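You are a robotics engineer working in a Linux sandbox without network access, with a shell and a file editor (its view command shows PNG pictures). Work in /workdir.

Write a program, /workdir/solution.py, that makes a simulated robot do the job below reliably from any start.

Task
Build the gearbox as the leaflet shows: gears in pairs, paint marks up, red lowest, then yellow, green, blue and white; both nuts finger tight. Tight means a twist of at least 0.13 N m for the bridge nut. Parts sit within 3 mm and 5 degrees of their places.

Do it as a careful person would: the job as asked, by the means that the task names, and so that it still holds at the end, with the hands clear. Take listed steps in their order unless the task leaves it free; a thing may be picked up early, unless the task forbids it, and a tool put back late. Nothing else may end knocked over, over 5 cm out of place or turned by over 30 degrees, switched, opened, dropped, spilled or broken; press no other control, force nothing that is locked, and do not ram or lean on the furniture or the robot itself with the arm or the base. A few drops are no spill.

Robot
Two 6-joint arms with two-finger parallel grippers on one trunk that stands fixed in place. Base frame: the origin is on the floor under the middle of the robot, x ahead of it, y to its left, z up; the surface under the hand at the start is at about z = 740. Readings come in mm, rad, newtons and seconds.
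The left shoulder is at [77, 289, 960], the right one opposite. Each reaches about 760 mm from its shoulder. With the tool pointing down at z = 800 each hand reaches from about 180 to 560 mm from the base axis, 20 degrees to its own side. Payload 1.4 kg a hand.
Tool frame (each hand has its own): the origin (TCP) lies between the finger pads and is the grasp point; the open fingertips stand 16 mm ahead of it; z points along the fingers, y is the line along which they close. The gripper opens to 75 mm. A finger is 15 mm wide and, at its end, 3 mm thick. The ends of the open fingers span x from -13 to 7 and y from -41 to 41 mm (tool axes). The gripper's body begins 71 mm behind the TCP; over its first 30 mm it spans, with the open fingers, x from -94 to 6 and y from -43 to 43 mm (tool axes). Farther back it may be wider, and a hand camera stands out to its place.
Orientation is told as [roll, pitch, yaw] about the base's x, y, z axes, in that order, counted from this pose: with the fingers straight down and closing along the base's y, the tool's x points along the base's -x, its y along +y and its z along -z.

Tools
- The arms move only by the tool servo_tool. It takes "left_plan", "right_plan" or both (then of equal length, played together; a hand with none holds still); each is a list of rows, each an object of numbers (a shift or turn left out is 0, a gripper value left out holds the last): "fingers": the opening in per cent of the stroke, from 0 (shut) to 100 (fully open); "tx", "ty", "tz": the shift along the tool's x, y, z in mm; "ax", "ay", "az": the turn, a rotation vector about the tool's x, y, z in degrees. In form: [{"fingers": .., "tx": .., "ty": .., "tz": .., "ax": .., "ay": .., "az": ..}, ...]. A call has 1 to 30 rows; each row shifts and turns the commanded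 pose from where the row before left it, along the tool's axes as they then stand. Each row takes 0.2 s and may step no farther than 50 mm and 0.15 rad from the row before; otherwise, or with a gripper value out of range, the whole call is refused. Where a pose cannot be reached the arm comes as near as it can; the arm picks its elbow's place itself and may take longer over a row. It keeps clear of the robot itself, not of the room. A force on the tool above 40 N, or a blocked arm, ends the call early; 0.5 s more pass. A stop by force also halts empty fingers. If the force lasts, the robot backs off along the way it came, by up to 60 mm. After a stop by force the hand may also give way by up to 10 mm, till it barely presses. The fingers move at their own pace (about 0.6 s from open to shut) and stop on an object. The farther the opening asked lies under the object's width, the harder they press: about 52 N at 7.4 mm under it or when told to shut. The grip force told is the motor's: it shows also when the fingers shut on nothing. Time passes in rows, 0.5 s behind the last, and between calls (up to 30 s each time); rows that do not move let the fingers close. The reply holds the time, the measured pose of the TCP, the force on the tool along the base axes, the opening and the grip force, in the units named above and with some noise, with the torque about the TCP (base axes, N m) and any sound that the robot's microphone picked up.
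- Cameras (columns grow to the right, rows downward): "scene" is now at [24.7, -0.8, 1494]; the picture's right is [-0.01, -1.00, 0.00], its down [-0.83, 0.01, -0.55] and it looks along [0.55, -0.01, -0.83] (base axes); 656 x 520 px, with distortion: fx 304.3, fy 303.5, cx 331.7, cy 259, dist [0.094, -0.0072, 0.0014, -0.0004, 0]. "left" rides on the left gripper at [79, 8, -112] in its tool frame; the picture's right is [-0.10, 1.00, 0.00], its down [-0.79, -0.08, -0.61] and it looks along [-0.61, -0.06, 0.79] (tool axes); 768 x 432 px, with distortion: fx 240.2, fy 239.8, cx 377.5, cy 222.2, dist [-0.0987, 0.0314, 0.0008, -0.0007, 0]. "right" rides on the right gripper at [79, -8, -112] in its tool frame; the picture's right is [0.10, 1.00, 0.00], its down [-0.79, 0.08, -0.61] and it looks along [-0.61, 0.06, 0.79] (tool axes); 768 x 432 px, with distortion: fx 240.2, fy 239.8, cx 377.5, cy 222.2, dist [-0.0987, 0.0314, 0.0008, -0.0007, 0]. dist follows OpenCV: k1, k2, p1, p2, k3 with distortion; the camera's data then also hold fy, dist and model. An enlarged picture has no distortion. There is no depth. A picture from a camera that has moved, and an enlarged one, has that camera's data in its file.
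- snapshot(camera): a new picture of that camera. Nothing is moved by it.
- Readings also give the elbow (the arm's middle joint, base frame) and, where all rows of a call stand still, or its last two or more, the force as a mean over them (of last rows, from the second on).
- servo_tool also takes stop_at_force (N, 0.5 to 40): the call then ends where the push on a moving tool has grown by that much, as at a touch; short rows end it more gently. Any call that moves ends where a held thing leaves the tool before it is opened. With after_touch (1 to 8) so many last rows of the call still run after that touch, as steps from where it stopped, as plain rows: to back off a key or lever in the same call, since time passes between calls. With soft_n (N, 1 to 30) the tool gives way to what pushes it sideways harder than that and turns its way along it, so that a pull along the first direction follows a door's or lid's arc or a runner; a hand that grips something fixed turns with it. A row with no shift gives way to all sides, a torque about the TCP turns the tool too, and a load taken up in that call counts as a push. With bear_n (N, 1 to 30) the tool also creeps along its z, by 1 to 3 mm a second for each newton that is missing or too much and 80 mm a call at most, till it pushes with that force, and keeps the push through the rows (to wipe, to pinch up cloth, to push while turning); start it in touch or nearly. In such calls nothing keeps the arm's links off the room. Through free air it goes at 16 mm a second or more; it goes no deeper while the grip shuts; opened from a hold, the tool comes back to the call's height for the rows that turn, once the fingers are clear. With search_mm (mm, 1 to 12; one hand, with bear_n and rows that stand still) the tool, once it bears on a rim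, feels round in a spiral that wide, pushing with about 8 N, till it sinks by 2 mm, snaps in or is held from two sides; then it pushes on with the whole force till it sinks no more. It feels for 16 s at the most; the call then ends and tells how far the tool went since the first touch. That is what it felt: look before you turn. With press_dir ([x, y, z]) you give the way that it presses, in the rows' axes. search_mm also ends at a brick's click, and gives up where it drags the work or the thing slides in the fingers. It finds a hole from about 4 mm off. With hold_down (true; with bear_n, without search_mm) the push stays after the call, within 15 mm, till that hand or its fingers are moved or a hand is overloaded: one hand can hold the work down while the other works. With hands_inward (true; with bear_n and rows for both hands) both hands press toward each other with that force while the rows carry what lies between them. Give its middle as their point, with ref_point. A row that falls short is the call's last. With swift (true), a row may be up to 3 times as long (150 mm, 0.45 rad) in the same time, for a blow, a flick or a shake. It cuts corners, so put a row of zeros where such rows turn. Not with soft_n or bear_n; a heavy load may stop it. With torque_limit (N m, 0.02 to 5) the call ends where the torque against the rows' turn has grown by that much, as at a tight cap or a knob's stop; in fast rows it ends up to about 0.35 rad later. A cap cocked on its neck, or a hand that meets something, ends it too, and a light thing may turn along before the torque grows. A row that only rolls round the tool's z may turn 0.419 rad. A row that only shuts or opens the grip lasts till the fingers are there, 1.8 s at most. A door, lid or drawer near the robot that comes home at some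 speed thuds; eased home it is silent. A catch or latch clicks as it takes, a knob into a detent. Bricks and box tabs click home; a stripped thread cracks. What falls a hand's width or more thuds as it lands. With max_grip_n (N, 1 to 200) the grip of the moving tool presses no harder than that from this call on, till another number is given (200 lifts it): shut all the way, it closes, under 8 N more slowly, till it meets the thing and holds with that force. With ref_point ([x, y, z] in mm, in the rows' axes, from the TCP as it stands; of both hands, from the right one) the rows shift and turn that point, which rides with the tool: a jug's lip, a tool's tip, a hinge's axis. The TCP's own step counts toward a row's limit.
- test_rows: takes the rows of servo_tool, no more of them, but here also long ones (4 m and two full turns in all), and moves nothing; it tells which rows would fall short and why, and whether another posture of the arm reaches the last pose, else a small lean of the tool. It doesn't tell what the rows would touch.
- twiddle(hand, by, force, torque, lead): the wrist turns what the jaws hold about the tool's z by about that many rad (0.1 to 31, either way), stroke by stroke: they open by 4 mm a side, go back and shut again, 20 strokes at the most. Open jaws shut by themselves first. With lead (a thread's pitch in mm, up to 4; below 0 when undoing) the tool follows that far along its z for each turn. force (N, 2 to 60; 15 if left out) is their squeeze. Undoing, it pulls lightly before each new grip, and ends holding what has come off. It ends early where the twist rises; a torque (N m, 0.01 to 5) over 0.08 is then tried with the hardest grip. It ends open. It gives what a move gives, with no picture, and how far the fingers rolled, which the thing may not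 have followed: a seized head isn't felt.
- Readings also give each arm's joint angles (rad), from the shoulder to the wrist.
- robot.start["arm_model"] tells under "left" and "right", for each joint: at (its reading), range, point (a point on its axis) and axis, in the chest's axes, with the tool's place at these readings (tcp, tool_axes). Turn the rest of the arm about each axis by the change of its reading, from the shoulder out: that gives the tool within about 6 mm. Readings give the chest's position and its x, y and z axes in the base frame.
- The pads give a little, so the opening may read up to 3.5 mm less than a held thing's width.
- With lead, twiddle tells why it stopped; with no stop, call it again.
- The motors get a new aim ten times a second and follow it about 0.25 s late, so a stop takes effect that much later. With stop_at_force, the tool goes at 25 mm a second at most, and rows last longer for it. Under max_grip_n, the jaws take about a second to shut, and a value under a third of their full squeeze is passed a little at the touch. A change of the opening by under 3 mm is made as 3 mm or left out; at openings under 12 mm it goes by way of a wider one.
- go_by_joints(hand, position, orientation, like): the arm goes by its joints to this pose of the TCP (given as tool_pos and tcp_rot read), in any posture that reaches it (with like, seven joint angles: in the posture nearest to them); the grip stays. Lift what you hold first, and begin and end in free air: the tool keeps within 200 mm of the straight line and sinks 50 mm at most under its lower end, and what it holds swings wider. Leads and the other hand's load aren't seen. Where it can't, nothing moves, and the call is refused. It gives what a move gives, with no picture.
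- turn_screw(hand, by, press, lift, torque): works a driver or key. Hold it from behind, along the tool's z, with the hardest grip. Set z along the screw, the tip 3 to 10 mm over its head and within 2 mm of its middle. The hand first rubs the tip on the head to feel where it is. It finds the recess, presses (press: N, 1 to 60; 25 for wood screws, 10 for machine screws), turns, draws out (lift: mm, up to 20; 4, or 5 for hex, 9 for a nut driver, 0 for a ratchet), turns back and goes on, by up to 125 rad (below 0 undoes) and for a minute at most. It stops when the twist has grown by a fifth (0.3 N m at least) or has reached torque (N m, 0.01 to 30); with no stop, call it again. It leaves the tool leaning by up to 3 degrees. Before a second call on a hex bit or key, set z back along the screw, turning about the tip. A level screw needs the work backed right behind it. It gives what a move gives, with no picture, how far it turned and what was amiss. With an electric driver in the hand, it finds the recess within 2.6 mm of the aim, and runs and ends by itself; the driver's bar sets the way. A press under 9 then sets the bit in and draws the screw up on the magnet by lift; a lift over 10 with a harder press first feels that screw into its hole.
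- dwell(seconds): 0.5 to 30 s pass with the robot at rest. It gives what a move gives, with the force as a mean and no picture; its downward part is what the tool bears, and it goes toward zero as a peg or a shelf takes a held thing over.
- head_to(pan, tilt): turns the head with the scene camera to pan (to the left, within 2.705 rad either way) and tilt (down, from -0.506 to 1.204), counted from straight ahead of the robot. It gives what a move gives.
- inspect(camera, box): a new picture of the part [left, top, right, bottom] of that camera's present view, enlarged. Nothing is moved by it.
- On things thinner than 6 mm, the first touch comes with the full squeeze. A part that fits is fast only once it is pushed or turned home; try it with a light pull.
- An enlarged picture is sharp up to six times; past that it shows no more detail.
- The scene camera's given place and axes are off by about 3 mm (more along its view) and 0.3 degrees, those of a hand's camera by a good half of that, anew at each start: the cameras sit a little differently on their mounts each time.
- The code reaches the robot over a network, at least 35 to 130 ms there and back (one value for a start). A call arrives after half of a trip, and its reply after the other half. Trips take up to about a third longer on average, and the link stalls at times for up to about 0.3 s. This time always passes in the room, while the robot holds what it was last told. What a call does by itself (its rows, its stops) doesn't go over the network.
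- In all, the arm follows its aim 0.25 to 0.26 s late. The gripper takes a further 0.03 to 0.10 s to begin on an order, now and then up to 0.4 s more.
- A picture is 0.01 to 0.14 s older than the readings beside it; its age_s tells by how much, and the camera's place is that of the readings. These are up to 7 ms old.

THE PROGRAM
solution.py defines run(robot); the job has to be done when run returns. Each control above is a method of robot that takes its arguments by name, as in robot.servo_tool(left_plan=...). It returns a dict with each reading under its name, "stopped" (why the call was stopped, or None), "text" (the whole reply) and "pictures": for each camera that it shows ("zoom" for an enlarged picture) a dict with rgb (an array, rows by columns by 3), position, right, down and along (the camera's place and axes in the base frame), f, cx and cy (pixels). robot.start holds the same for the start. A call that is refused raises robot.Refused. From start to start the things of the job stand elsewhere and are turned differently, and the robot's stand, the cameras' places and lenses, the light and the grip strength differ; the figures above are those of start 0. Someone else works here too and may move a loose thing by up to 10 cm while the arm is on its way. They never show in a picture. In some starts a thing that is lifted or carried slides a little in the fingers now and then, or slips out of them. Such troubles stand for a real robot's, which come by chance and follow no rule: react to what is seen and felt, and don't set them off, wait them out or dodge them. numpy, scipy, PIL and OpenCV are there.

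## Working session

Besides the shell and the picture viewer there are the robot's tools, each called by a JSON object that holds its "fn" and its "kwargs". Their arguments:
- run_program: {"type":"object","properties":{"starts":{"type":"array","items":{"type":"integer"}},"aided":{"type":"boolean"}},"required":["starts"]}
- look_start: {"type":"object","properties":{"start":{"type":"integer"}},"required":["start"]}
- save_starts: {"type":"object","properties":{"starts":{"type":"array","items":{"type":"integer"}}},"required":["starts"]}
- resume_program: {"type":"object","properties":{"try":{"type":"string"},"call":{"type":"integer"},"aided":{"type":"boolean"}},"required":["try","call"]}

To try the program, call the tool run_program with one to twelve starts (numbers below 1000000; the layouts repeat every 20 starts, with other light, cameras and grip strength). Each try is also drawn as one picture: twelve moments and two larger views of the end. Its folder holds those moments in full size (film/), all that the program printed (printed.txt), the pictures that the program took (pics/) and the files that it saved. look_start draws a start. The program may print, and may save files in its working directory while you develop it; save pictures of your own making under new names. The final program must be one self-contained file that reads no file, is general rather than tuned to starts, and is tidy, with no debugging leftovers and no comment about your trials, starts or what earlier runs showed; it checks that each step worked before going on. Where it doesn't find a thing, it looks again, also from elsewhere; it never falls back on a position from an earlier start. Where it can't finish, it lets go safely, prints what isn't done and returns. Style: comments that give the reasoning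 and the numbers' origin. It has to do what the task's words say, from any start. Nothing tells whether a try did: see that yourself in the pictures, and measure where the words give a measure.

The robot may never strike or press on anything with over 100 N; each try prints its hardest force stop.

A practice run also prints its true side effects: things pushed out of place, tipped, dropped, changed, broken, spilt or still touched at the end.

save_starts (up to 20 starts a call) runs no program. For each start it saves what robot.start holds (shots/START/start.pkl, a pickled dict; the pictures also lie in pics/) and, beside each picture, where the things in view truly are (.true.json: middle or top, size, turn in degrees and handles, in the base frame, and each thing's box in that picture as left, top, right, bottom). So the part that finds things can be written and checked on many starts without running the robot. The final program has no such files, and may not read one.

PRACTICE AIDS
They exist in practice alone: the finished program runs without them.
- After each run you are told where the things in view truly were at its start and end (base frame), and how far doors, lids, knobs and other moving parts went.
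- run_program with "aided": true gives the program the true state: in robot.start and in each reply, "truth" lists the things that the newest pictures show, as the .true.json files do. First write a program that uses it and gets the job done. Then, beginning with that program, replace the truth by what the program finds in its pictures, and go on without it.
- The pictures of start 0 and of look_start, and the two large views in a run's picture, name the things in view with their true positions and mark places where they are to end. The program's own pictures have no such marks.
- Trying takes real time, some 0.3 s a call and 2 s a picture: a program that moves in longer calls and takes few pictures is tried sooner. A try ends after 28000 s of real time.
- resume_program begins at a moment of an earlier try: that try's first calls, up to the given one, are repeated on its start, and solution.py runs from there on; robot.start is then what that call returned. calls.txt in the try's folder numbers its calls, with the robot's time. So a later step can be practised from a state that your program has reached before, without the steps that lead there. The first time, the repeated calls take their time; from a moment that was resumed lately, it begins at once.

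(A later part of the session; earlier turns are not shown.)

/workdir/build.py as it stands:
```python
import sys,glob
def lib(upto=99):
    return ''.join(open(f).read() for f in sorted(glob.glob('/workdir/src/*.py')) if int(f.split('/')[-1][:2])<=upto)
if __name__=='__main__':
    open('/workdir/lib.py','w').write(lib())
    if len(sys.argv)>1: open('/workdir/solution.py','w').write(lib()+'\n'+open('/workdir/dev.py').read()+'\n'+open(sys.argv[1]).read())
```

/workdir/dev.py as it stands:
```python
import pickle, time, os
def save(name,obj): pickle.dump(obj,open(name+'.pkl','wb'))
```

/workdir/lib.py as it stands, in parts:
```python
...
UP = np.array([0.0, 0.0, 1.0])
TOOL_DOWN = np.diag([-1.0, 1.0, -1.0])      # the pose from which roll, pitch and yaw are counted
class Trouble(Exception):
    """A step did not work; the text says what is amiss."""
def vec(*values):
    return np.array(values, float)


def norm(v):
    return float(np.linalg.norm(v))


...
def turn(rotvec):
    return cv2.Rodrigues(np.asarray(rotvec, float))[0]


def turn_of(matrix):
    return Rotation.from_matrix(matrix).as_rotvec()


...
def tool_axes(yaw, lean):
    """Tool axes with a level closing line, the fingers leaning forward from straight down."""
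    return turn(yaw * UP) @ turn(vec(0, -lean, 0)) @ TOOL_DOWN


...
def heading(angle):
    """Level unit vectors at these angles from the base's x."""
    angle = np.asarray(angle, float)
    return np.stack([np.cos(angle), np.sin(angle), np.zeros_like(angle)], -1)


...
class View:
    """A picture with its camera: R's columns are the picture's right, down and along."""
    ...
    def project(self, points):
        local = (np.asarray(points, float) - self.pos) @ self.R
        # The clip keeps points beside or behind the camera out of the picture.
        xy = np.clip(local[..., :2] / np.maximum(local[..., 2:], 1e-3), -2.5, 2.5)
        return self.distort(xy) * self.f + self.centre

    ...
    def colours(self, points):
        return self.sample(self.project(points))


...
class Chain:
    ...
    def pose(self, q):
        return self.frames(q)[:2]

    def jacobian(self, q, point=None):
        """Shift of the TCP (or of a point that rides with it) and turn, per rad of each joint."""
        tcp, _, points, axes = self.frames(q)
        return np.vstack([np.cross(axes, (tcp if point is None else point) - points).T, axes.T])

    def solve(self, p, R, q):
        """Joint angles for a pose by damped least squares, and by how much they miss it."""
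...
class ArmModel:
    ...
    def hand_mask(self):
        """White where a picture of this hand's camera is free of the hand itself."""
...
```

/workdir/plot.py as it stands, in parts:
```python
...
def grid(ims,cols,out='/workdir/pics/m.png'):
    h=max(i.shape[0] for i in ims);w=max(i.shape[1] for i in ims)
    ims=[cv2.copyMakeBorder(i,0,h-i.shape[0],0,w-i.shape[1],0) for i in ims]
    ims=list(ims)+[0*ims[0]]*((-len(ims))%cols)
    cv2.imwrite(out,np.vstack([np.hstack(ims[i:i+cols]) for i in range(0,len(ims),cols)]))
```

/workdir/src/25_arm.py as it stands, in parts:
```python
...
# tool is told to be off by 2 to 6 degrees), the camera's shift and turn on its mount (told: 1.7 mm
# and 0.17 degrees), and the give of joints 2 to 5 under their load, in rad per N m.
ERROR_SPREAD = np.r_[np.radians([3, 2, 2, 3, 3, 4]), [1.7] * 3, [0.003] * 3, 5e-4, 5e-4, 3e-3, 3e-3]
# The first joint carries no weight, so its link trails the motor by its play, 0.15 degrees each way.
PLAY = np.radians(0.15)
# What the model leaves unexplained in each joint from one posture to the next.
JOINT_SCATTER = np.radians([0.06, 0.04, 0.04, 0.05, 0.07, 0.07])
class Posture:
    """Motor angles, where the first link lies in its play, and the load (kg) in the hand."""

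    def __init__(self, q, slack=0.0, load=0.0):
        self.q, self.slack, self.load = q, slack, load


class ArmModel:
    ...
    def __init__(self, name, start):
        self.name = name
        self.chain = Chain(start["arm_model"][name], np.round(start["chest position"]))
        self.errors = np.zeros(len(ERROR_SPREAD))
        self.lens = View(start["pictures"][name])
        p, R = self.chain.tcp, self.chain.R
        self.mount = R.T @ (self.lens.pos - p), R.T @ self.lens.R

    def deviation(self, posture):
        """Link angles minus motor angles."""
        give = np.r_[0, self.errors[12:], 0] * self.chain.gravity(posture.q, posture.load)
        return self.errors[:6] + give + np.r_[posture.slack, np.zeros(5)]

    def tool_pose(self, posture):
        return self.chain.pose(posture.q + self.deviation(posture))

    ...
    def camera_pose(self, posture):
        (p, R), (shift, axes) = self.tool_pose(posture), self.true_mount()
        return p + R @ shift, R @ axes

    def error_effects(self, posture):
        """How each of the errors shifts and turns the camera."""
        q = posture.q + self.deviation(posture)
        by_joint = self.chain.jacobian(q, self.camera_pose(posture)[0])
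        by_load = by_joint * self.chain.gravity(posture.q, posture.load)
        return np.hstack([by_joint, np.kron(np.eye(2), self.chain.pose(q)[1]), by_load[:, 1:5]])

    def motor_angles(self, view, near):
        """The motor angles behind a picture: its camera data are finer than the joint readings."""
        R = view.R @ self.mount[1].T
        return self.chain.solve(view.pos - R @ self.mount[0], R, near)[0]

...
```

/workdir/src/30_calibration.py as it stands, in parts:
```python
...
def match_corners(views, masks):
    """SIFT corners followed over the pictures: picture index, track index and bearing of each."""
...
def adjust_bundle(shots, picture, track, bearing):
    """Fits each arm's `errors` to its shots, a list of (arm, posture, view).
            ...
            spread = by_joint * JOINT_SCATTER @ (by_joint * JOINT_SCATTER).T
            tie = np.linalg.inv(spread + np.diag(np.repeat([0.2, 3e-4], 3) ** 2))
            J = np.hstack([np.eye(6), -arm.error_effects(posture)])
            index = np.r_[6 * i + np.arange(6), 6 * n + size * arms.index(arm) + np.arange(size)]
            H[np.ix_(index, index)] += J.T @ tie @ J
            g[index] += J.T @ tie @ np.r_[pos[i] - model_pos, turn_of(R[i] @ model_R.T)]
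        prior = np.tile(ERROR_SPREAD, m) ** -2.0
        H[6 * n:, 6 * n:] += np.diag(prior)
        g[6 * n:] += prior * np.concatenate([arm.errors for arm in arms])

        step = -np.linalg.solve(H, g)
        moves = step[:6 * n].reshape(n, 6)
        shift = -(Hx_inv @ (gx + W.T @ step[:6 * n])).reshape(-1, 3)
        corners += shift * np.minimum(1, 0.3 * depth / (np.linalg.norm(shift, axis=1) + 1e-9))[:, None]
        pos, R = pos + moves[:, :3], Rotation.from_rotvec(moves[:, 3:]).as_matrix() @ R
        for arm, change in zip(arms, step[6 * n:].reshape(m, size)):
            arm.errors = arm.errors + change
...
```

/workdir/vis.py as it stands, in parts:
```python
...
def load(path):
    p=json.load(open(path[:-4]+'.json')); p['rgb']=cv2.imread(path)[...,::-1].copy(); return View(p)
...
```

```bash
cd /workdir; python3 - <<'EOF'
s=open('src/25_arm.py').read()
s=s.replace('''# and 0.17 degrees), and the give of joints 2 to 5 under their load, in rad per N m.
ERROR_SPREAD = np.r_[np.radians([3, 2, 2, 3, 3, 4]), [1.7] * 3, [0.003] * 3, 5e-4, 5e-4, 3e-3, 3e-3]
# The first joint carries no weight, so its link trails the motor by its play, 0.15 degrees each way.
PLAY = np.radians(0.15)
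''','''# and 0.17 degrees), the give of joints 2 to 5 under their load, in rad per N m, and the play of
# joint 1, which bears no weight, so that its link trails the motor.
ERROR_SPREAD = np.r_[np.radians([3, 2, 2, 3, 3, 4]), [1.7] * 3, [0.003] * 3,
                     3e-4, 3e-4, 3e-3, 3e-3, 1.2e-3]
ERROR_GUESS = np.r_[np.zeros(12), 4e-4, 3e-4, 4e-3, 4e-3, 2.4e-3]
''')
s=s.replace('np.zeros(len(ERROR_SPREAD))','ERROR_GUESS.copy()')
s=s.replace('''where the first link lies in its play, and''','''where link 1 lies in its play (-1 to 1), and''')
s=s.replace('self.errors[12:], 0]','self.errors[12:16], 0]').replace('np.r_[posture.slack, np.zeros(5)]','np.r_[posture.slack * self.errors[16], np.zeros(5)]')
s=s.replace('''return np.hstack([by_joint, np.kron(np.eye(2), self.chain.pose(q)[1]), by_load[:, 1:5]])''','''return np.hstack([by_joint, np.kron(np.eye(2), self.chain.pose(q)[1]), by_load[:, 1:5],
                          by_joint[:, :1] * posture.slack])''')
open('src/25_arm.py','w').write(s)
s=open('src/30_calibration.py').read()
s=s.replace('[arm.errors for arm in arms]','[arm.errors - ERROR_GUESS for arm in arms]')
open('src/30_calibration.py','w').write(s)
EOF
cat > src/27_motion.py <<'EOF'

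# ------------------------------------------------------------------------------------------------
# Moving an arm to true poses.
# ------------------------------------------------------------------------------------------------
STROKE = 75.0                # the gripper's full opening
# How far each motor's aim must lead for the joint to slip, from hysteresis loops of small steps.
STICTION = vec(0.004, 0.012, 0.005, 0.005, 0.005, 0.005)
ELBOW_OUT = vec(0.3, 0.6, 1.2, 1.0, 1.57, 0.0)      # an ordinary working posture, to solve from


def eased(count):
    """Fractions of a way for so many rows, gentle at both ends."""
    t = np.arange(1, count + 1) / count
    return t if count < 4 else (t + t * t * (3 - 2 * t) * 2) / 3


class Arm(ArmModel):
    def __init__(self, robot, name):
        super().__init__(name, robot.start)
        self.robot = robot
        self.side = 1 if name == "left" else -1
        self.posture = Posture(self.chain.q0)
        self.aim = self.chain.q0         # the motors' command, which the robot does not tell
        self.lead = np.zeros(6)          # the part of the command that overcomes friction
        self.bias = np.zeros(6)          # the part that makes up for what else holds the joints back
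        self.read(robot.start)
        self.goal = self.tool_pose(self.posture)

    # -- readings
    def read(self, reply):
        """Takes in a reply.  Its joint angles are rounded to 0.1 degree; the TCP refines them."""
        value = lambda key: np.array(reply[f"{self.name}_{key}"], float)
        q = value("joint angles")[self.chain.moving]
        p, R = self.chain.pose(q)
        told = Rotation.from_euler("xyz", value("tcp_rot")).as_matrix() @ TOOL_DOWN
        weight = np.r_[[1 / 0.05] * 3, [1 / 6e-4] * 9]
        J = np.vstack([self.chain.jacobian(q), np.eye(6)])
        miss = np.r_[value("tool_pos") - p, turn_of(told @ R.T), np.zeros(6)]
        self.moved_to(q + np.linalg.lstsq(weight[:, None] * J, weight * miss, rcond=None)[0])
        self.gap, self.force = float(value("finger_gap")), value("ft_force")
        self.torque, self.reply = value("torque"), reply

    def moved_to(self, q):
        slack = self.posture.slack - (q[0] - self.posture.q[0]) / max(self.errors[16], 1e-4)
        self.posture = Posture(q, np.clip(slack, -1, 1), self.posture.load)
        self.p, self.R = self.tool_pose(self.posture)

    def picture(self, reply, key):
        """A picture of this hand's camera, with the camera where it truly is."""
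        view = View(reply["pictures"][key])
        self.moved_to(self.motor_angles(view, self.posture.q))
        view.pos, view.R = self.camera_pose(self.posture)
        return view

    def snapshot(self):
        return self.picture(self.robot.snapshot(camera=self.name), self.name)

    def enlarge(self, points):
        """An enlarged picture of the part of the view that holds these points."""
        self.lens.pos, self.lens.R = self.camera_pose(self.posture)
        return self.picture(self.robot.inspect(camera=self.name, box=box_round(self.lens, points)), "zoom")

    # -- planning
    def links_for(self, p, R, near=None):
        """Link angles for a true pose, or None where the arm falls short or is nearly stretched."""
        q, miss = self.chain.solve(p, R, ELBOW_OUT if near is None else near)
        room = np.minimum(q - self.errors[:6] - self.chain.limits[:, 0],
                          self.chain.limits[:, 1] - q + self.errors[:6])
        return q if miss < 0.2 and np.all(room > vec(0.05, 0.05, 0.25, 0.05, 0.05, 0.04)) else None

    def poses_to(self, p, R, step, start=None):
        """Poses along a straight line from the last goal, about `step` apart."""
        p0, R0 = self.goal if start is None else start
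        spin = turn_of(R @ R0.T)
        count = max(1, int(np.ceil(max(norm(p - p0) / step, norm(spin) / 0.08))))
        return [(p0 + t * (p - p0), turn(t * spin) @ R0) for t in eased(count)]

    def aims_for(self, poses):
        """Motor aims that bring the tool through these true poses, friction and play allowed for."""
        aims, slack, motors = [], self.posture.slack, self.posture.q
        links = motors + self.deviation(self.posture)
        for p, R in poses:
            wanted = self.chain.solve(p, R, links)[0]
            way = np.sign(wanted - links) * (np.abs(wanted - links) > 6e-4)
            slack = -way[0] if way[0] else slack
            self.lead = np.where(way, way * STICTION * self.stiction_share, self.lead)
            links = wanted
            motors = wanted - self.deviation(Posture(motors, slack, self.posture.load))
            aims.append(motors + self.lead + self.bias)
        self.goal, self.way, self.expected = poses[-1], way, motors
        return aims

    def rows_for(self, aims, opening=None):
        """servo_tool rows that take the command through these motor aims."""
        rows = []
        for aim in aims:
            (p0, R0), (p1, R1) = self.chain.pose(self.aim), self.chain.pose(aim)
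            spin = turn_of(R0.T @ R1)
            parts = int(max(norm(p1 - p0) / 48, norm(spin) / 0.145)) + 1
            for k in range(parts):
                shift = (R0 @ turn(spin * k / parts)).T @ (p1 - p0) / parts
                rows.append(dict(zip(("tx", "ty", "tz", "ax", "ay", "az"),
                                     map(float, np.r_[shift, np.degrees(spin / parts)]))))
            self.aim = aim
        if opening is not None:
            rows[0]["fingers"] = float(np.clip(100 * opening / STROKE, 0, 100))
        return rows

    # -- moving
    stiction_share = 0.8

    def play(self, rows, **options):
        for first in range(0, len(rows), 30):
            reply = self.robot.servo_tool(**{self.name + "_plan": rows[first:first + 30]}, **options)
            self.read(reply)
            if reply["stopped"]:
                self.aim, self.goal = self.posture.q, (self.p, self.R)
                self.lead, self.bias = np.zeros(6), np.zeros(6)
                raise Trouble(f"the {self.name} arm was stopped: {reply['stopped']}")

    def follow(self, poses, opening=None, learn=0.0):
        """Goes through the poses.  In free air, `learn` feeds what it fell short into the bias."""
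        self.play(self.rows_for(self.aims_for(poses), opening))
        self.bias = np.clip(self.bias + learn * (self.expected - self.posture.q), -0.04, 0.04)

    def go(self, p, R=None, step=25.0, opening=None, learn=0.0):
        self.follow(self.poses_to(p, self.goal[1] if R is None else R, step), opening, learn)

    def jump(self, p, R):
        """Goes by the joints, which also puts the motors' command at a known place."""
        orientation = Rotation.from_matrix(R @ TOOL_DOWN).as_euler("xyz")
        self.read(self.robot.go_by_joints(hand=self.name, position=p.tolist(),
                                          orientation=orientation.tolist()))
        self.aim = self.chain.solve(p, R, self.posture.q)[0]
        self.lead, self.bias, self.goal = np.zeros(6), np.zeros(6), (self.p, self.R)


def box_round(view, points):
    """The box for an enlarged picture that holds these points: sharp up to six times."""
    pixels = view.project(points).reshape(-1, 2)
    low, high = pixels.min(0), pixels.max(0)
    half = np.minimum(np.maximum((high - low) / 2, view.size / 12), view.size / 2)
    middle = np.clip((low + high) / 2, half, view.size - half)
    return [int(x) for x in np.r_[middle - half, middle + half]]

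EOF
cat > e2.py <<'EOF'
np.set_printoptions(precision=1,suppress=True,linewidth=170)
def run(robot):
    h='left';sg=1;A=Arm(robot,h);f=open('out.txt','w')
    p0=vec(440,sg*60,1010);R=tool_axes(-sg*0.55,0.5)
    A.jump(p0,R)
    rng=np.random.default_rng(0)
    for share,learn in ((0,0.8),(0.6,0.6),(1.0,0.6),(0.8,0.3)):
        A.stiction_share=share;E=[]
        for k in range(7):
            p=p0+rng.uniform(-30,30,3)*[1,1,0.2];e=[]
            err=lambda p: np.r_[A.p-p,np.degrees(norm(turn_of(A.R@R.T)))]
            A.go(p,R,learn=learn*0.5);e.append(err(p))
            for i in range(7):
                p=p-vec(0,0,3 if i<5 else 0);A.go(p,R,learn=learn);e.append(err(p))
            E.append(e)
        E=np.array(E);print(share,learn,file=f)
        print('xy',np.sqrt((E[...,:2]**2).sum(2).mean(0)),'max',np.sqrt((E[...,:2]**2).sum(2)).max(0),'\nz',np.sqrt((E[...,2]**2).mean(0)),'ang',E[...,3].mean(0),'bias',1e3*A.bias,file=f)
    f.close()
EOF
python3 build.py e2.py
```

```text
(no output)
```

{"fn": "run_program", "kwargs": {"starts": [18]}}

```text
start 18: the program ran to its end; ended at 183 s after 225 calls; force stops 0; side effects: none; picture: runs/008_start18/film.png
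truly, at the start (base frame, mm): thin gear shaft middle [590.0, 225.0, 829.0], turned -90.0 degrees; small thrust collar middle [360.0, 65.0, 756.0], turned -90.0 degrees; red marked bright gear middle [495.0, 240.0, 761.0], turned -90.0 degrees; yellow marked bright gear middle [375.0, 150.0, 761.0], turned -90.0 degrees; green marked bright gear middle [585.0, 150.0, 761.0], turned -90.0 degrees; blue marked bright gear middle [485.0, 160.0, 761.0], turned -90.0 degrees; white marked bright gear middle [390.0, 250.0, 761.0], turned -90.0 degrees; small shaft sleeve middle [355.0, 0.0, 758.0], turned -90.0 degrees; thick gear shaft middle [590.0, -295.0, 829.0], turned -90.0 degrees; large thrust collar middle [360.0, -125.0, 756.0], turned -90.0 degrees; red marked dark gear middle [375.0, -225.0, 761.0], turned -90.0 degrees; yellow marked dark gear middle [510.0, -355.0, 761.0], turned -90.0 degrees; green marked dark gear middle [490.0, -235.0, 761.0], turned -90.0 degrees; blue marked dark gear middle [395.0, -345.0, 761.0], turned -90.0 degrees; white marked dark gear middle [587.0, -210.0, 761.0], turned -90.0 degrees; large shaft sleeve middle [355.0, -60.0, 758.0], turned -90.0 degrees
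truly, at the end (base frame, mm): thin gear shaft middle [590.0, 225.0, 829.0], turned -90.0 degrees; small thrust collar middle [360.0, 65.0, 756.0], turned -90.0 degrees; red marked bright gear middle [495.0, 240.0, 761.0], turned -90.0 degrees; yellow marked bright gear middle [375.0, 150.0, 761.0], turned -90.0 degrees; green marked bright gear middle [585.0, 150.0, 761.0], turned -90.0 degrees; blue marked bright gear middle [485.0, 160.0, 761.0], turned -90.0 degrees; white marked bright gear middle [390.0, 250.0, 761.0], turned -90.0 degrees; small shaft sleeve middle [355.0, 0.0, 758.0], turned -90.0 degrees; thick gear shaft middle [590.0, -295.0, 829.0], turned -90.0 degrees; large thrust collar middle [360.0, -125.0, 756.0], turned -90.0 degrees; red marked dark gear middle [375.0, -225.0, 761.0], turned -90.0 degrees; yellow marked dark gear middle [510.0, -355.0, 761.0], turned -90.0 degrees; green marked dark gear middle [490.0, -235.0, 761.0], turned -90.0 degrees; blue marked dark gear middle [395.0, -345.0, 761.0], turned -90.0 degrees; white marked dark gear middle [587.0, -210.0, 761.0], turned -90.0 degrees; large shaft sleeve middle [355.0, -60.0, 758.0], turned -90.0 degrees
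```

```bash
cd /workdir; cat $(ls -d runs/* | tail -1)/out.txt
```

```text
0 0.8
xy [2.3 1.1 1.2 0.9 0.7 0.8 0.7 0.6] max [3.7 1.5 1.9 1.3 1.4 1.4 1.3 1. ] 
z [3.1 4.2 2.2 1.8 1.5 1.  2.4 3.4] ang [0.9 0.7 0.3 0.3 0.3 0.3 0.3 0.3] bias [  3.2  -0.9   9.7 -11.2   5.3  -0.5]
0.6 0.6
xy [1.8 1.  0.9 0.9 0.6 0.5 0.8 0.7] max [2.7 1.9 1.4 1.5 1.2 0.8 1.5 1.4] 
z [2.  2.9 2.  1.1 1.8 1.8 2.1 2. ] ang [0.5 0.4 0.3 0.2 0.2 0.2 0.2 0.2] bias [-0.5 -1.5 -8.5  1.4  2.9  1.1]
1.0 0.6
xy [1.4 1.1 0.9 0.8 0.8 0.7 1.2 0.9] max [2.1 1.9 1.4 1.3 1.3 1.  2.2 1.9] 
z [2.  1.5 2.  1.3 0.9 1.6 0.9 1.1] ang [0.4 0.3 0.3 0.2 0.2 0.3 0.3 0.3] bias [-1.6  1.3 -1.9  0.1  0.4 -2.7]
0.8 0.3
xy [1.1 0.7 0.8 0.9 0.4 0.5 1.  0.9] max [2.  1.  1.4 1.8 0.8 0.8 2.  1.7] 
z [1.3 1.4 1.5 1.2 1.3 1.3 1.2 1.2] ang [0.3 0.3 0.3 0.2 0.2 0.2 0.3 0.3] bias [ 0.9 -3.   6.4 -4.7 -1.1 -1.5]
```

```bash
cd /workdir; python3 - <<'EOF'
s=open('src/27_motion.py').read()
s=s.replace("    stiction_share = 0.8\n\n","").replace(" * self.stiction_share","")
s=s.replace("vec(0.004, 0.012, 0.005, 0.005, 0.005, 0.005)","vec(0.0032, 0.0096, 0.004, 0.004, 0.004, 0.004)")
open('src/27_motion.py','w').write(s)
EOF
cat >> src/30_calibration.py <<'EOF'

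# The postures of the left arm's tour (the right one's are mirrored): x, y, z, yaw, lean, roll.
# They cover the reach in which the work is done and turn every joint widely, while neighbouring
# pictures still share most of their view.
TOUR = [(330, 250, 1000, -0.3, 0.0, 0.0), (400, 300, 995, -0.7, 0.2, 0.15),
        (480, 250, 995, -0.9, 0.45, 0.0), (510, 200, 995, -0.3, 0.5, -0.15),
        (460, 60, 1000, -0.55, 0.5, 0.0), (400, 20, 1000, 0.0, 0.35, 0.15),
        (350, 0, 995, 0.4, 0.15, 0.0), (330, 100, 1060, -0.2, 0.3, -0.2),
        (260, 150, 1000, -0.6, -0.1, 0.0), (270, 40, 900, 0.0, 0.1, 0.1),
        (290, 120, 860, -0.4, 0.4, 0.0), (280, 280, 860, -0.2, 0.1, -0.2),
        (300, 380, 900, -0.8, 0.3, 0.2), (300, 350, 1000, 0.2, 0.0, 0.0)]


def tour(arm, is_free):
    """Takes the arm round its tour and returns its shots.  Low postures need free room."""
    shots = []
    for x, y, z, yaw, lean, roll in TOUR:
        p = vec(x, arm.side * y, z)
        while not is_free(p):
            p = p + 20 * UP
        arm.go(p, tool_axes(arm.side * yaw, lean) @ turn(vec(arm.side * roll, 0, 0)), step=35)
        view = arm.snapshot()
        shots.append((arm, arm.posture, view))
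    return shots

EOF
cat >> dev.py <<'EOF'
np.set_printoptions(precision=2,suppress=True,linewidth=170)
def dump_arms(arms):
    return {a.name:{k:v for k,v in a.__dict__.items() if k not in('robot',)} for a in arms}
def load_arms(robot,d):
    out=[]
    for h in ('left','right'):
        a=Arm.__new__(Arm);a.__dict__.update(d[h]);a.robot=robot;a.read(robot.start) if h+'_tool_pos' in robot.start else None;out.append(a)
    return out
import io
class _P(pickle.Pickler):
    def persistent_id(s,o):
        if type(o).__name__=='Robot' or type(o).__name__=='Spy': return 'robot'
    def reducer_override(s,o):
        if isinstance(o,type) or not (type(o).__name__ in globals() and globals()[type(o).__name__] is type(o)) or type(o).__module__.split('.')[0] in('numpy','scipy'): return NotImplemented
        d=dict(o.__dict__)
        if type(o).__name__=='View': d.pop('image')
        return (dict,(),None,None,iter([('__cls__',type(o).__name__),('d',d)]))
def save(name,obj):
    with open(name+'.pkl','wb') as f: _P(f).dump(obj)
def restore(path,robot=None):
    u=pickle.Unpickler(open(path,'rb'));u.persistent_load=lambda i:robot;memo={}
    def conv(o):
        if id(o) in memo: return memo[id(o)]
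        if isinstance(o,dict) and '__cls__' in o:
            c=globals()[o['__cls__']];n=c.__new__(c);memo[id(o)]=n
            n.__dict__.update({k:conv(v) for k,v in o['d'].items()})
            if o['__cls__']=='View': n.image=n.rgb.astype(np.float32)
            return n
        if isinstance(o,dict): return {k:conv(v) for k,v in o.items()}
        if isinstance(o,(list,tuple)): return type(o)(conv(v) for v in o)
        return o
    o=u.load();return conv(o)
EOF
cat > e3.py <<'EOF'
def run(robot):
    arms=[Arm(robot,h) for h in ('left','right')];L,Rr=arms
    park=lambda a: a.go(vec(270,a.side*450,1000),TOOL_DOWN,step=35)
    for a in arms: a.jump(vec(270,a.side*450,1000),TOOL_DOWN)
    shots=[]
    for a in arms: shots+=tour(a,lambda p:True);park(a)
    t=time.time()
    m=match_corners([x[2] for x in shots],[x[0].hand_mask() for x in shots])
    e=adjust_bundle(shots,*m);print(len(m[0]),e,time.time()-t)
    for k,a in enumerate(arms):
        x=a.errors;print(np.degrees(x[:6]),x[6:9],np.degrees(x[9:]));x=adjust_bundle.dev[3][k];print(' sd',np.degrees(x[:6]),x[6:9],np.degrees(x[9:]))
        a.moved_to(a.posture.q);a.goal=(a.p,a.R)
    save('cal',(arms,shots,adjust_bundle.dev))
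    V={}
    def cube(c,r): return np.array(c)+r*np.array([[i,j,k] for i in(-1,1) for j in(-1,1) for k in(-1,1)])
    def look(a,tag,p,yaw,lean,targets):
        a.go(vec(*p),tool_axes(yaw,lean),step=30)
        V[tag]=[a.snapshot()]+[a.enlarge(cube(c,r)) for c,r in targets]
    base=[([480,0,775],30),([480,-56,775],30),([480,80,920],15),([480,-140,920],15),([590,-28,760],70)]
    look(L,'l1',(400,330,1000),0,0,[([490,330,760],20),([420,310,760],20)])
    look(L,'l2',(400,330,830),0,0.1,[([490,330,760],15),([420,310,760],15)])
    look(L,'l3',(350,270,820),0.5,0.55,[([490,330,760],15),([420,310,760],15),([495,240,760],20)])
    look(L,'l3b',(350,270,1000),0,0,[])
    look(L,'l4',(440,20,990),-0.3,0.3,base)
    look(L,'l5',(340,20,900),0,0.3,base+[([360,65,756],20),([355,0,756],20)])
    look(L,'l6',(340,120,990),0,0.3,base)
    park(L)
    look(Rr,'r4',(440,-70,990),0.3,0.3,base)
    look(Rr,'r5',(340,-70,900),0,0.3,base)
    look(Rr,'r6',(330,-200,1000),1.57,0.6,[])
    L.go(vec(330,40,1000),tool_axes(0,0),step=30)
    V['side']=[Rr.snapshot(),Rr.enlarge(cube([350,40,1060],70)),Rr.enlarge(cube([330,40,1000],25))];V['sidepose']=(L.p,L.R)
    L.go(L.goal[0],opening=0);L.go(L.goal[0]);Rr.read(L.reply)
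    V['side0']=[Rr.snapshot(),Rr.enlarge(cube([350,40,1060],70)),Rr.enlarge(cube([330,40,1000],25))];V['sidepose0']=(L.p,L.R)
    V['tips0']=[L.snapshot(),L.enlarge(cube(L.p-16*UP,10))]
    L.go(L.goal[0],tool_axes(-1.57,0),opening=30)
    V['front']=[Rr.snapshot(),Rr.enlarge(cube([330,40,1060],70)),Rr.enlarge(cube([330,40,1000],25))];V['frontpose']=(L.p,L.R)
    V['tips30']=[L.snapshot(),L.enlarge(cube(L.p-16*UP,15))]
    save('views',V)
EOF
python3 build.py e3.py
```

```text
(no output)
```

{"fn": "run_program", "kwargs": {"starts": [18]}}

```text
start 18: the program ran to its end; ended at 117 s after 132 calls; force stops 0; side effects: none; picture: runs/009_start18/film.png
truly, at the start (base frame, mm): thin gear shaft middle [590.0, 225.0, 829.0], turned -90.0 degrees; small thrust collar middle [360.0, 65.0, 756.0], turned -90.0 degrees; red marked bright gear middle [495.0, 240.0, 761.0], turned -90.0 degrees; yellow marked bright gear middle [375.0, 150.0, 761.0], turned -90.0 degrees; green marked bright gear middle [585.0, 150.0, 761.0], turned -90.0 degrees; blue marked bright gear middle [485.0, 160.0, 761.0], turned -90.0 degrees; white marked bright gear middle [390.0, 250.0, 761.0], turned -90.0 degrees; small shaft sleeve middle [355.0, 0.0, 758.0], turned -90.0 degrees; thick gear shaft middle [590.0, -295.0, 829.0], turned -90.0 degrees; large thrust collar middle [360.0, -125.0, 756.0], turned -90.0 degrees; red marked dark gear middle [375.0, -225.0, 761.0], turned -90.0 degrees; yellow marked dark gear middle [510.0, -355.0, 761.0], turned -90.0 degrees; green marked dark gear middle [490.0, -235.0, 761.0], turned -90.0 degrees; blue marked dark gear middle [395.0, -345.0, 761.0], turned -90.0 degrees; white marked dark gear middle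 [587.0, -210.0, 761.0], turned -90.0 degrees; large shaft sleeve middle [355.0, -60.0, 758.0], turned -90.0 degrees
truly, at the end (base frame, mm): thin gear shaft middle [590.0, 225.0, 829.0], turned -90.0 degrees; small thrust collar middle [360.0, 65.0, 756.0], turned -90.0 degrees; red marked bright gear middle [495.0, 240.0, 761.0], turned -90.0 degrees; yellow marked bright gear middle [375.0, 150.0, 761.0], turned -90.0 degrees; green marked bright gear middle [585.0, 150.0, 761.0], turned -90.0 degrees; blue marked bright gear middle [485.0, 160.0, 761.0], turned -90.0 degrees; white marked bright gear middle [350.0, 323.0, 761.0], turned -89.0 degrees; small shaft sleeve middle [355.0, 0.0, 758.0], turned -90.0 degrees; thick gear shaft middle [590.0, -295.0, 829.0], turned -90.0 degrees; large thrust collar middle [360.0, -125.0, 756.0], turned -90.0 degrees; red marked dark gear middle [375.0, -225.0, 761.0], turned -90.0 degrees; yellow marked dark gear middle [510.0, -355.0, 761.0], turned -90.0 degrees; green marked dark gear middle [490.0, -235.0, 761.0], turned -90.0 degrees; blue marked dark gear middle [395.0, -345.0, 761.0], turned -90.0 degrees; white marked dark gear middle [587.0, -210.0, 761.0], turned -90.0 degrees; large shaft sleeve middle [355.0, -60.0, 758.0], turned -90.0 degrees
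1557 0.17454052961088637 9.658504962921143
[-2.18  0.83 -0.06  1.41 -1.02 -3.76] [-0.14 -0.33 -1.54] [-0.   -0.32  0.01  0.02  0.02  0.47  0.43  0.15]
 sd [0.12 0.21 0.22 0.16 0.06 0.19] [0.69 0.64 0.87] [0.07 0.08 0.17 0.01 0.02 0.08 0.15 0.03]
[ 2.16  0.55 -0.24 -2.92  0.03 -3.9 ] [-1.69  1.9  -2.41] [ 0.1   0.21 -0.05  0.03  0.02  0.25  0.34  0.16]
 sd [0.11 0.22 0.24 0.16 0.07 0.19] [0.63 0.62 0.85] [0.07 0.07 0.17 0.01 0.02 0.08 0.15 0.03]
```

```bash
cd /workdir; cat > off.py <<'EOF'
exec(open('/workdir/lib.py').read()+open('/workdir/dev.py').read())
import glob,json,sys
from plot import *
def bgr(v): return (v.rgb if hasattr(v,'rgb') else np.clip(v,0,255).astype(np.uint8))[...,::-1].copy()
def last(name): return sorted(glob.glob('/workdir/runs/*/'+name))[-1]
TRUE={t['name']:t for t in json.load(open('/workdir/shots/0/pics/000_scene.true.json'))['things']}
def draw(im,v,P,col=(255,0,255),closed=False,s=1):
    uv=(v.project(P)+0.5)*s-0.5
    cv2.polylines(im,[np.int32(np.round(uv.reshape(-1,2)*16))],closed,col,1,cv2.LINE_AA,4)
def circ(c,r,n=60): return np.array(c,float)+r*heading(np.linspace(0,2*np.pi,n))
EOF
cat > t6.py <<'EOF'
from off import *
V=restore('runs/009_start18/views.pkl')
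def ortho(v,pose,plane,ax,rng,res,gamma=0.55):
    p,R=pose;a=np.arange(*rng[0],res);b=np.arange(*rng[1],res)
    P=np.zeros((len(b),len(a),3));P[...,ax[0]]=a[None];P[...,ax[1]]=b[:,None];P[...,3-ax[0]-ax[1]]=plane
    im=bgr(255*(v.colours(p+P@R.T)/255)**gamma)
    st=20 if res>0.2 else 5
    for t in range(-200,200,st):
        c=(0,0,255) if t==0 else (255,200,0)
        for u in range(-200,200,st): cv2.circle(im,(int(round((t-rng[0][0])/res)),int(round((u-rng[1][0])/res))),1 if t and u else 2,(0,0,255) if not(t and u) else (0,255,255),-1)
    return im
grid([ortho(V['side0'][0],V['sidepose0'],0,(0,2),((-130,130),(-200,40)),0.4),ortho(V['side0'][2],V['sidepose0'],0,(0,2),((-40,20),(-35,25)),0.1),ortho(V['front'][0],V['frontpose'],0,(1,2),((-100,100),(-200,40)),0.4),
 bgr(V['side0'][1])[:,60:710],bgr(V['front'][1])[:,60:710],bgr(V['tips0'][1])[:,60:710]],3)
EOF
python3 t6.py
```

```text
(no output)
```

View /workdir/pics/m.png

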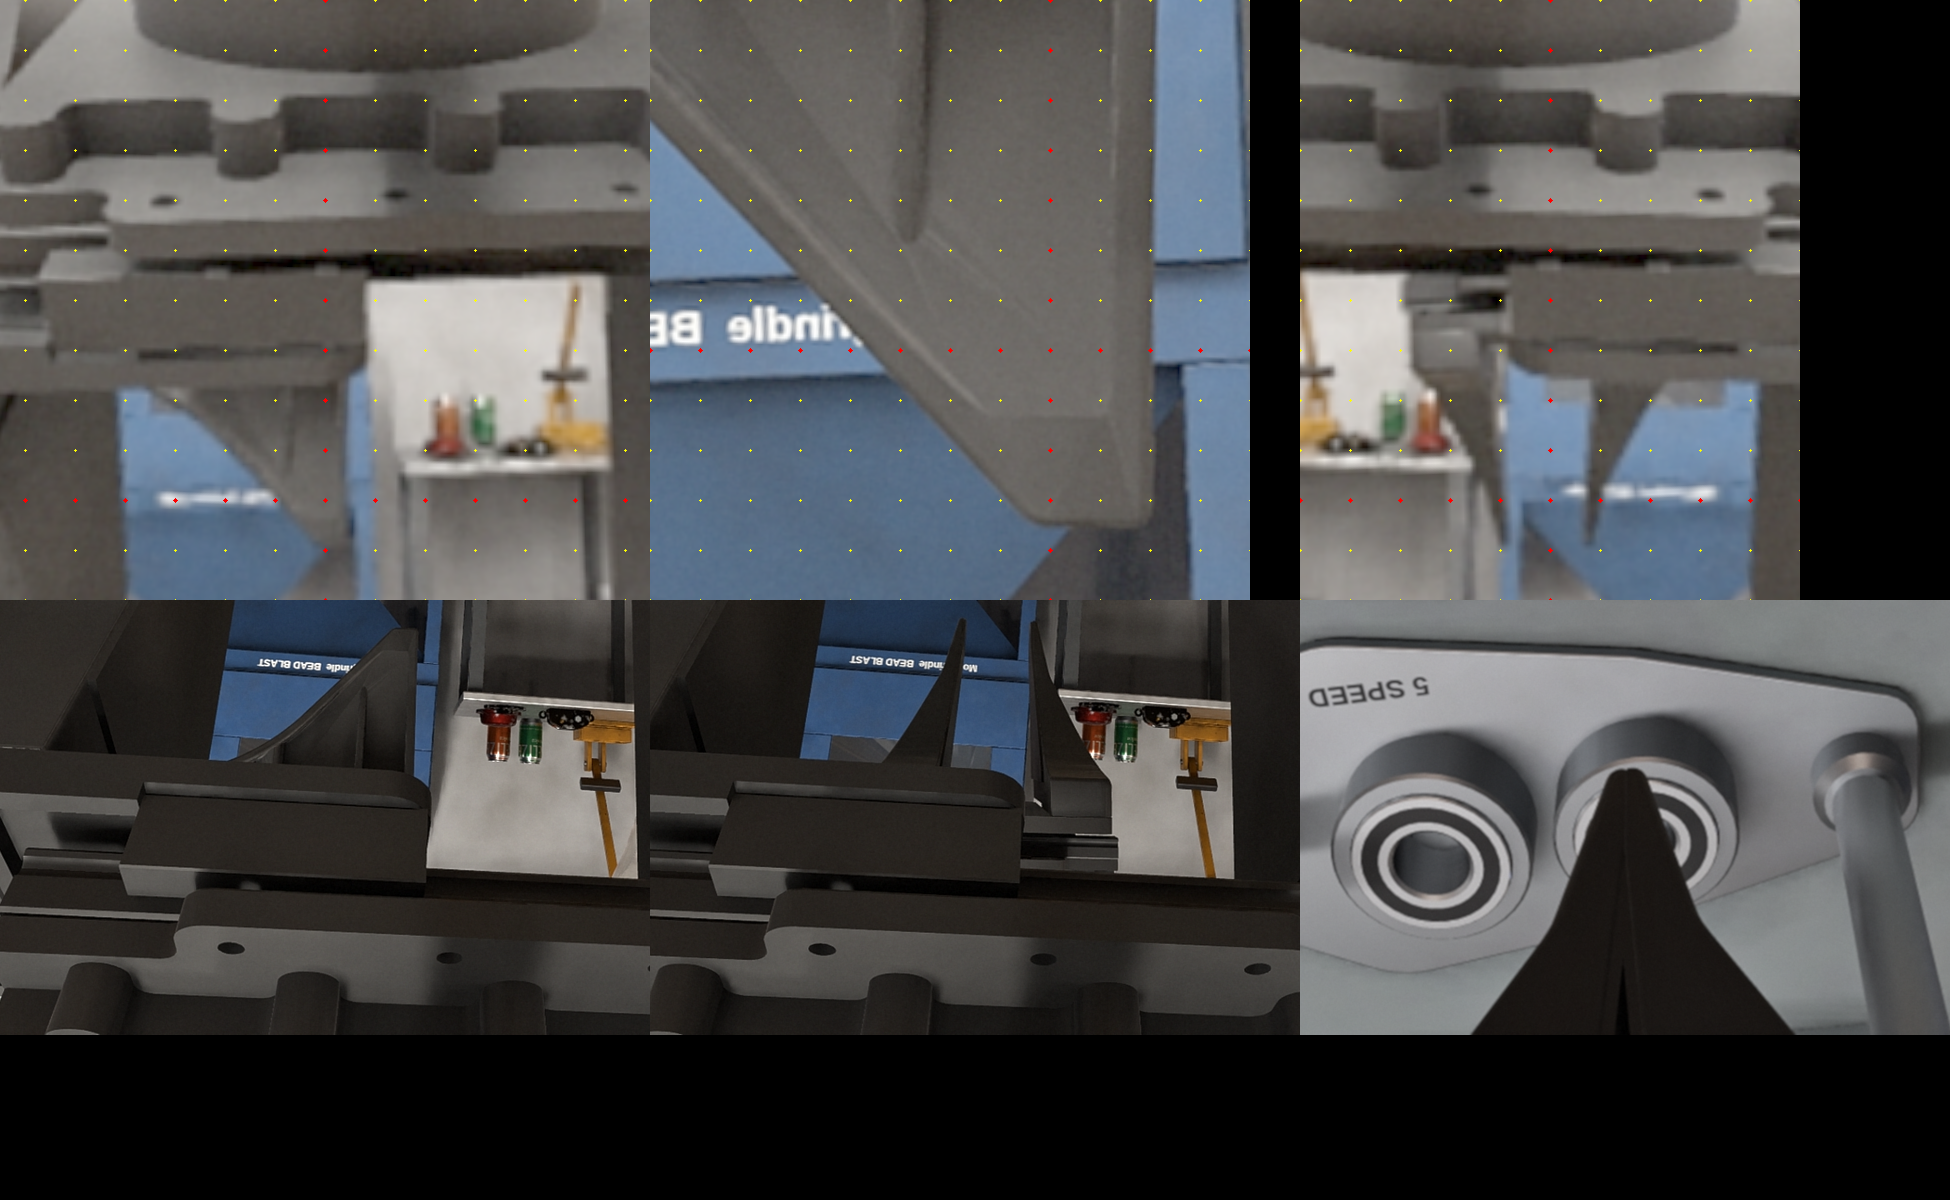

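```bash
cd /workdir; cat > t7.py <<'EOF'
from off import *
V=restore('runs/009_start18/views.pkl')
ims=[V['l2'][1],V['l3'][1],V['l3'][3],V['l4'][1],V['l4'][3],V['l5'][1],V['l5'][3],V['l5'][6],V['l5'][7],V['l4'][5],V['r4'][4],V['l4'][0]]
grid([cv2.resize(bgr(v),None,fx=0.8,fy=0.8,interpolation=cv2.INTER_AREA) for v in ims],3)
EOF
python3 t7.py
```

```text
(no output)
```

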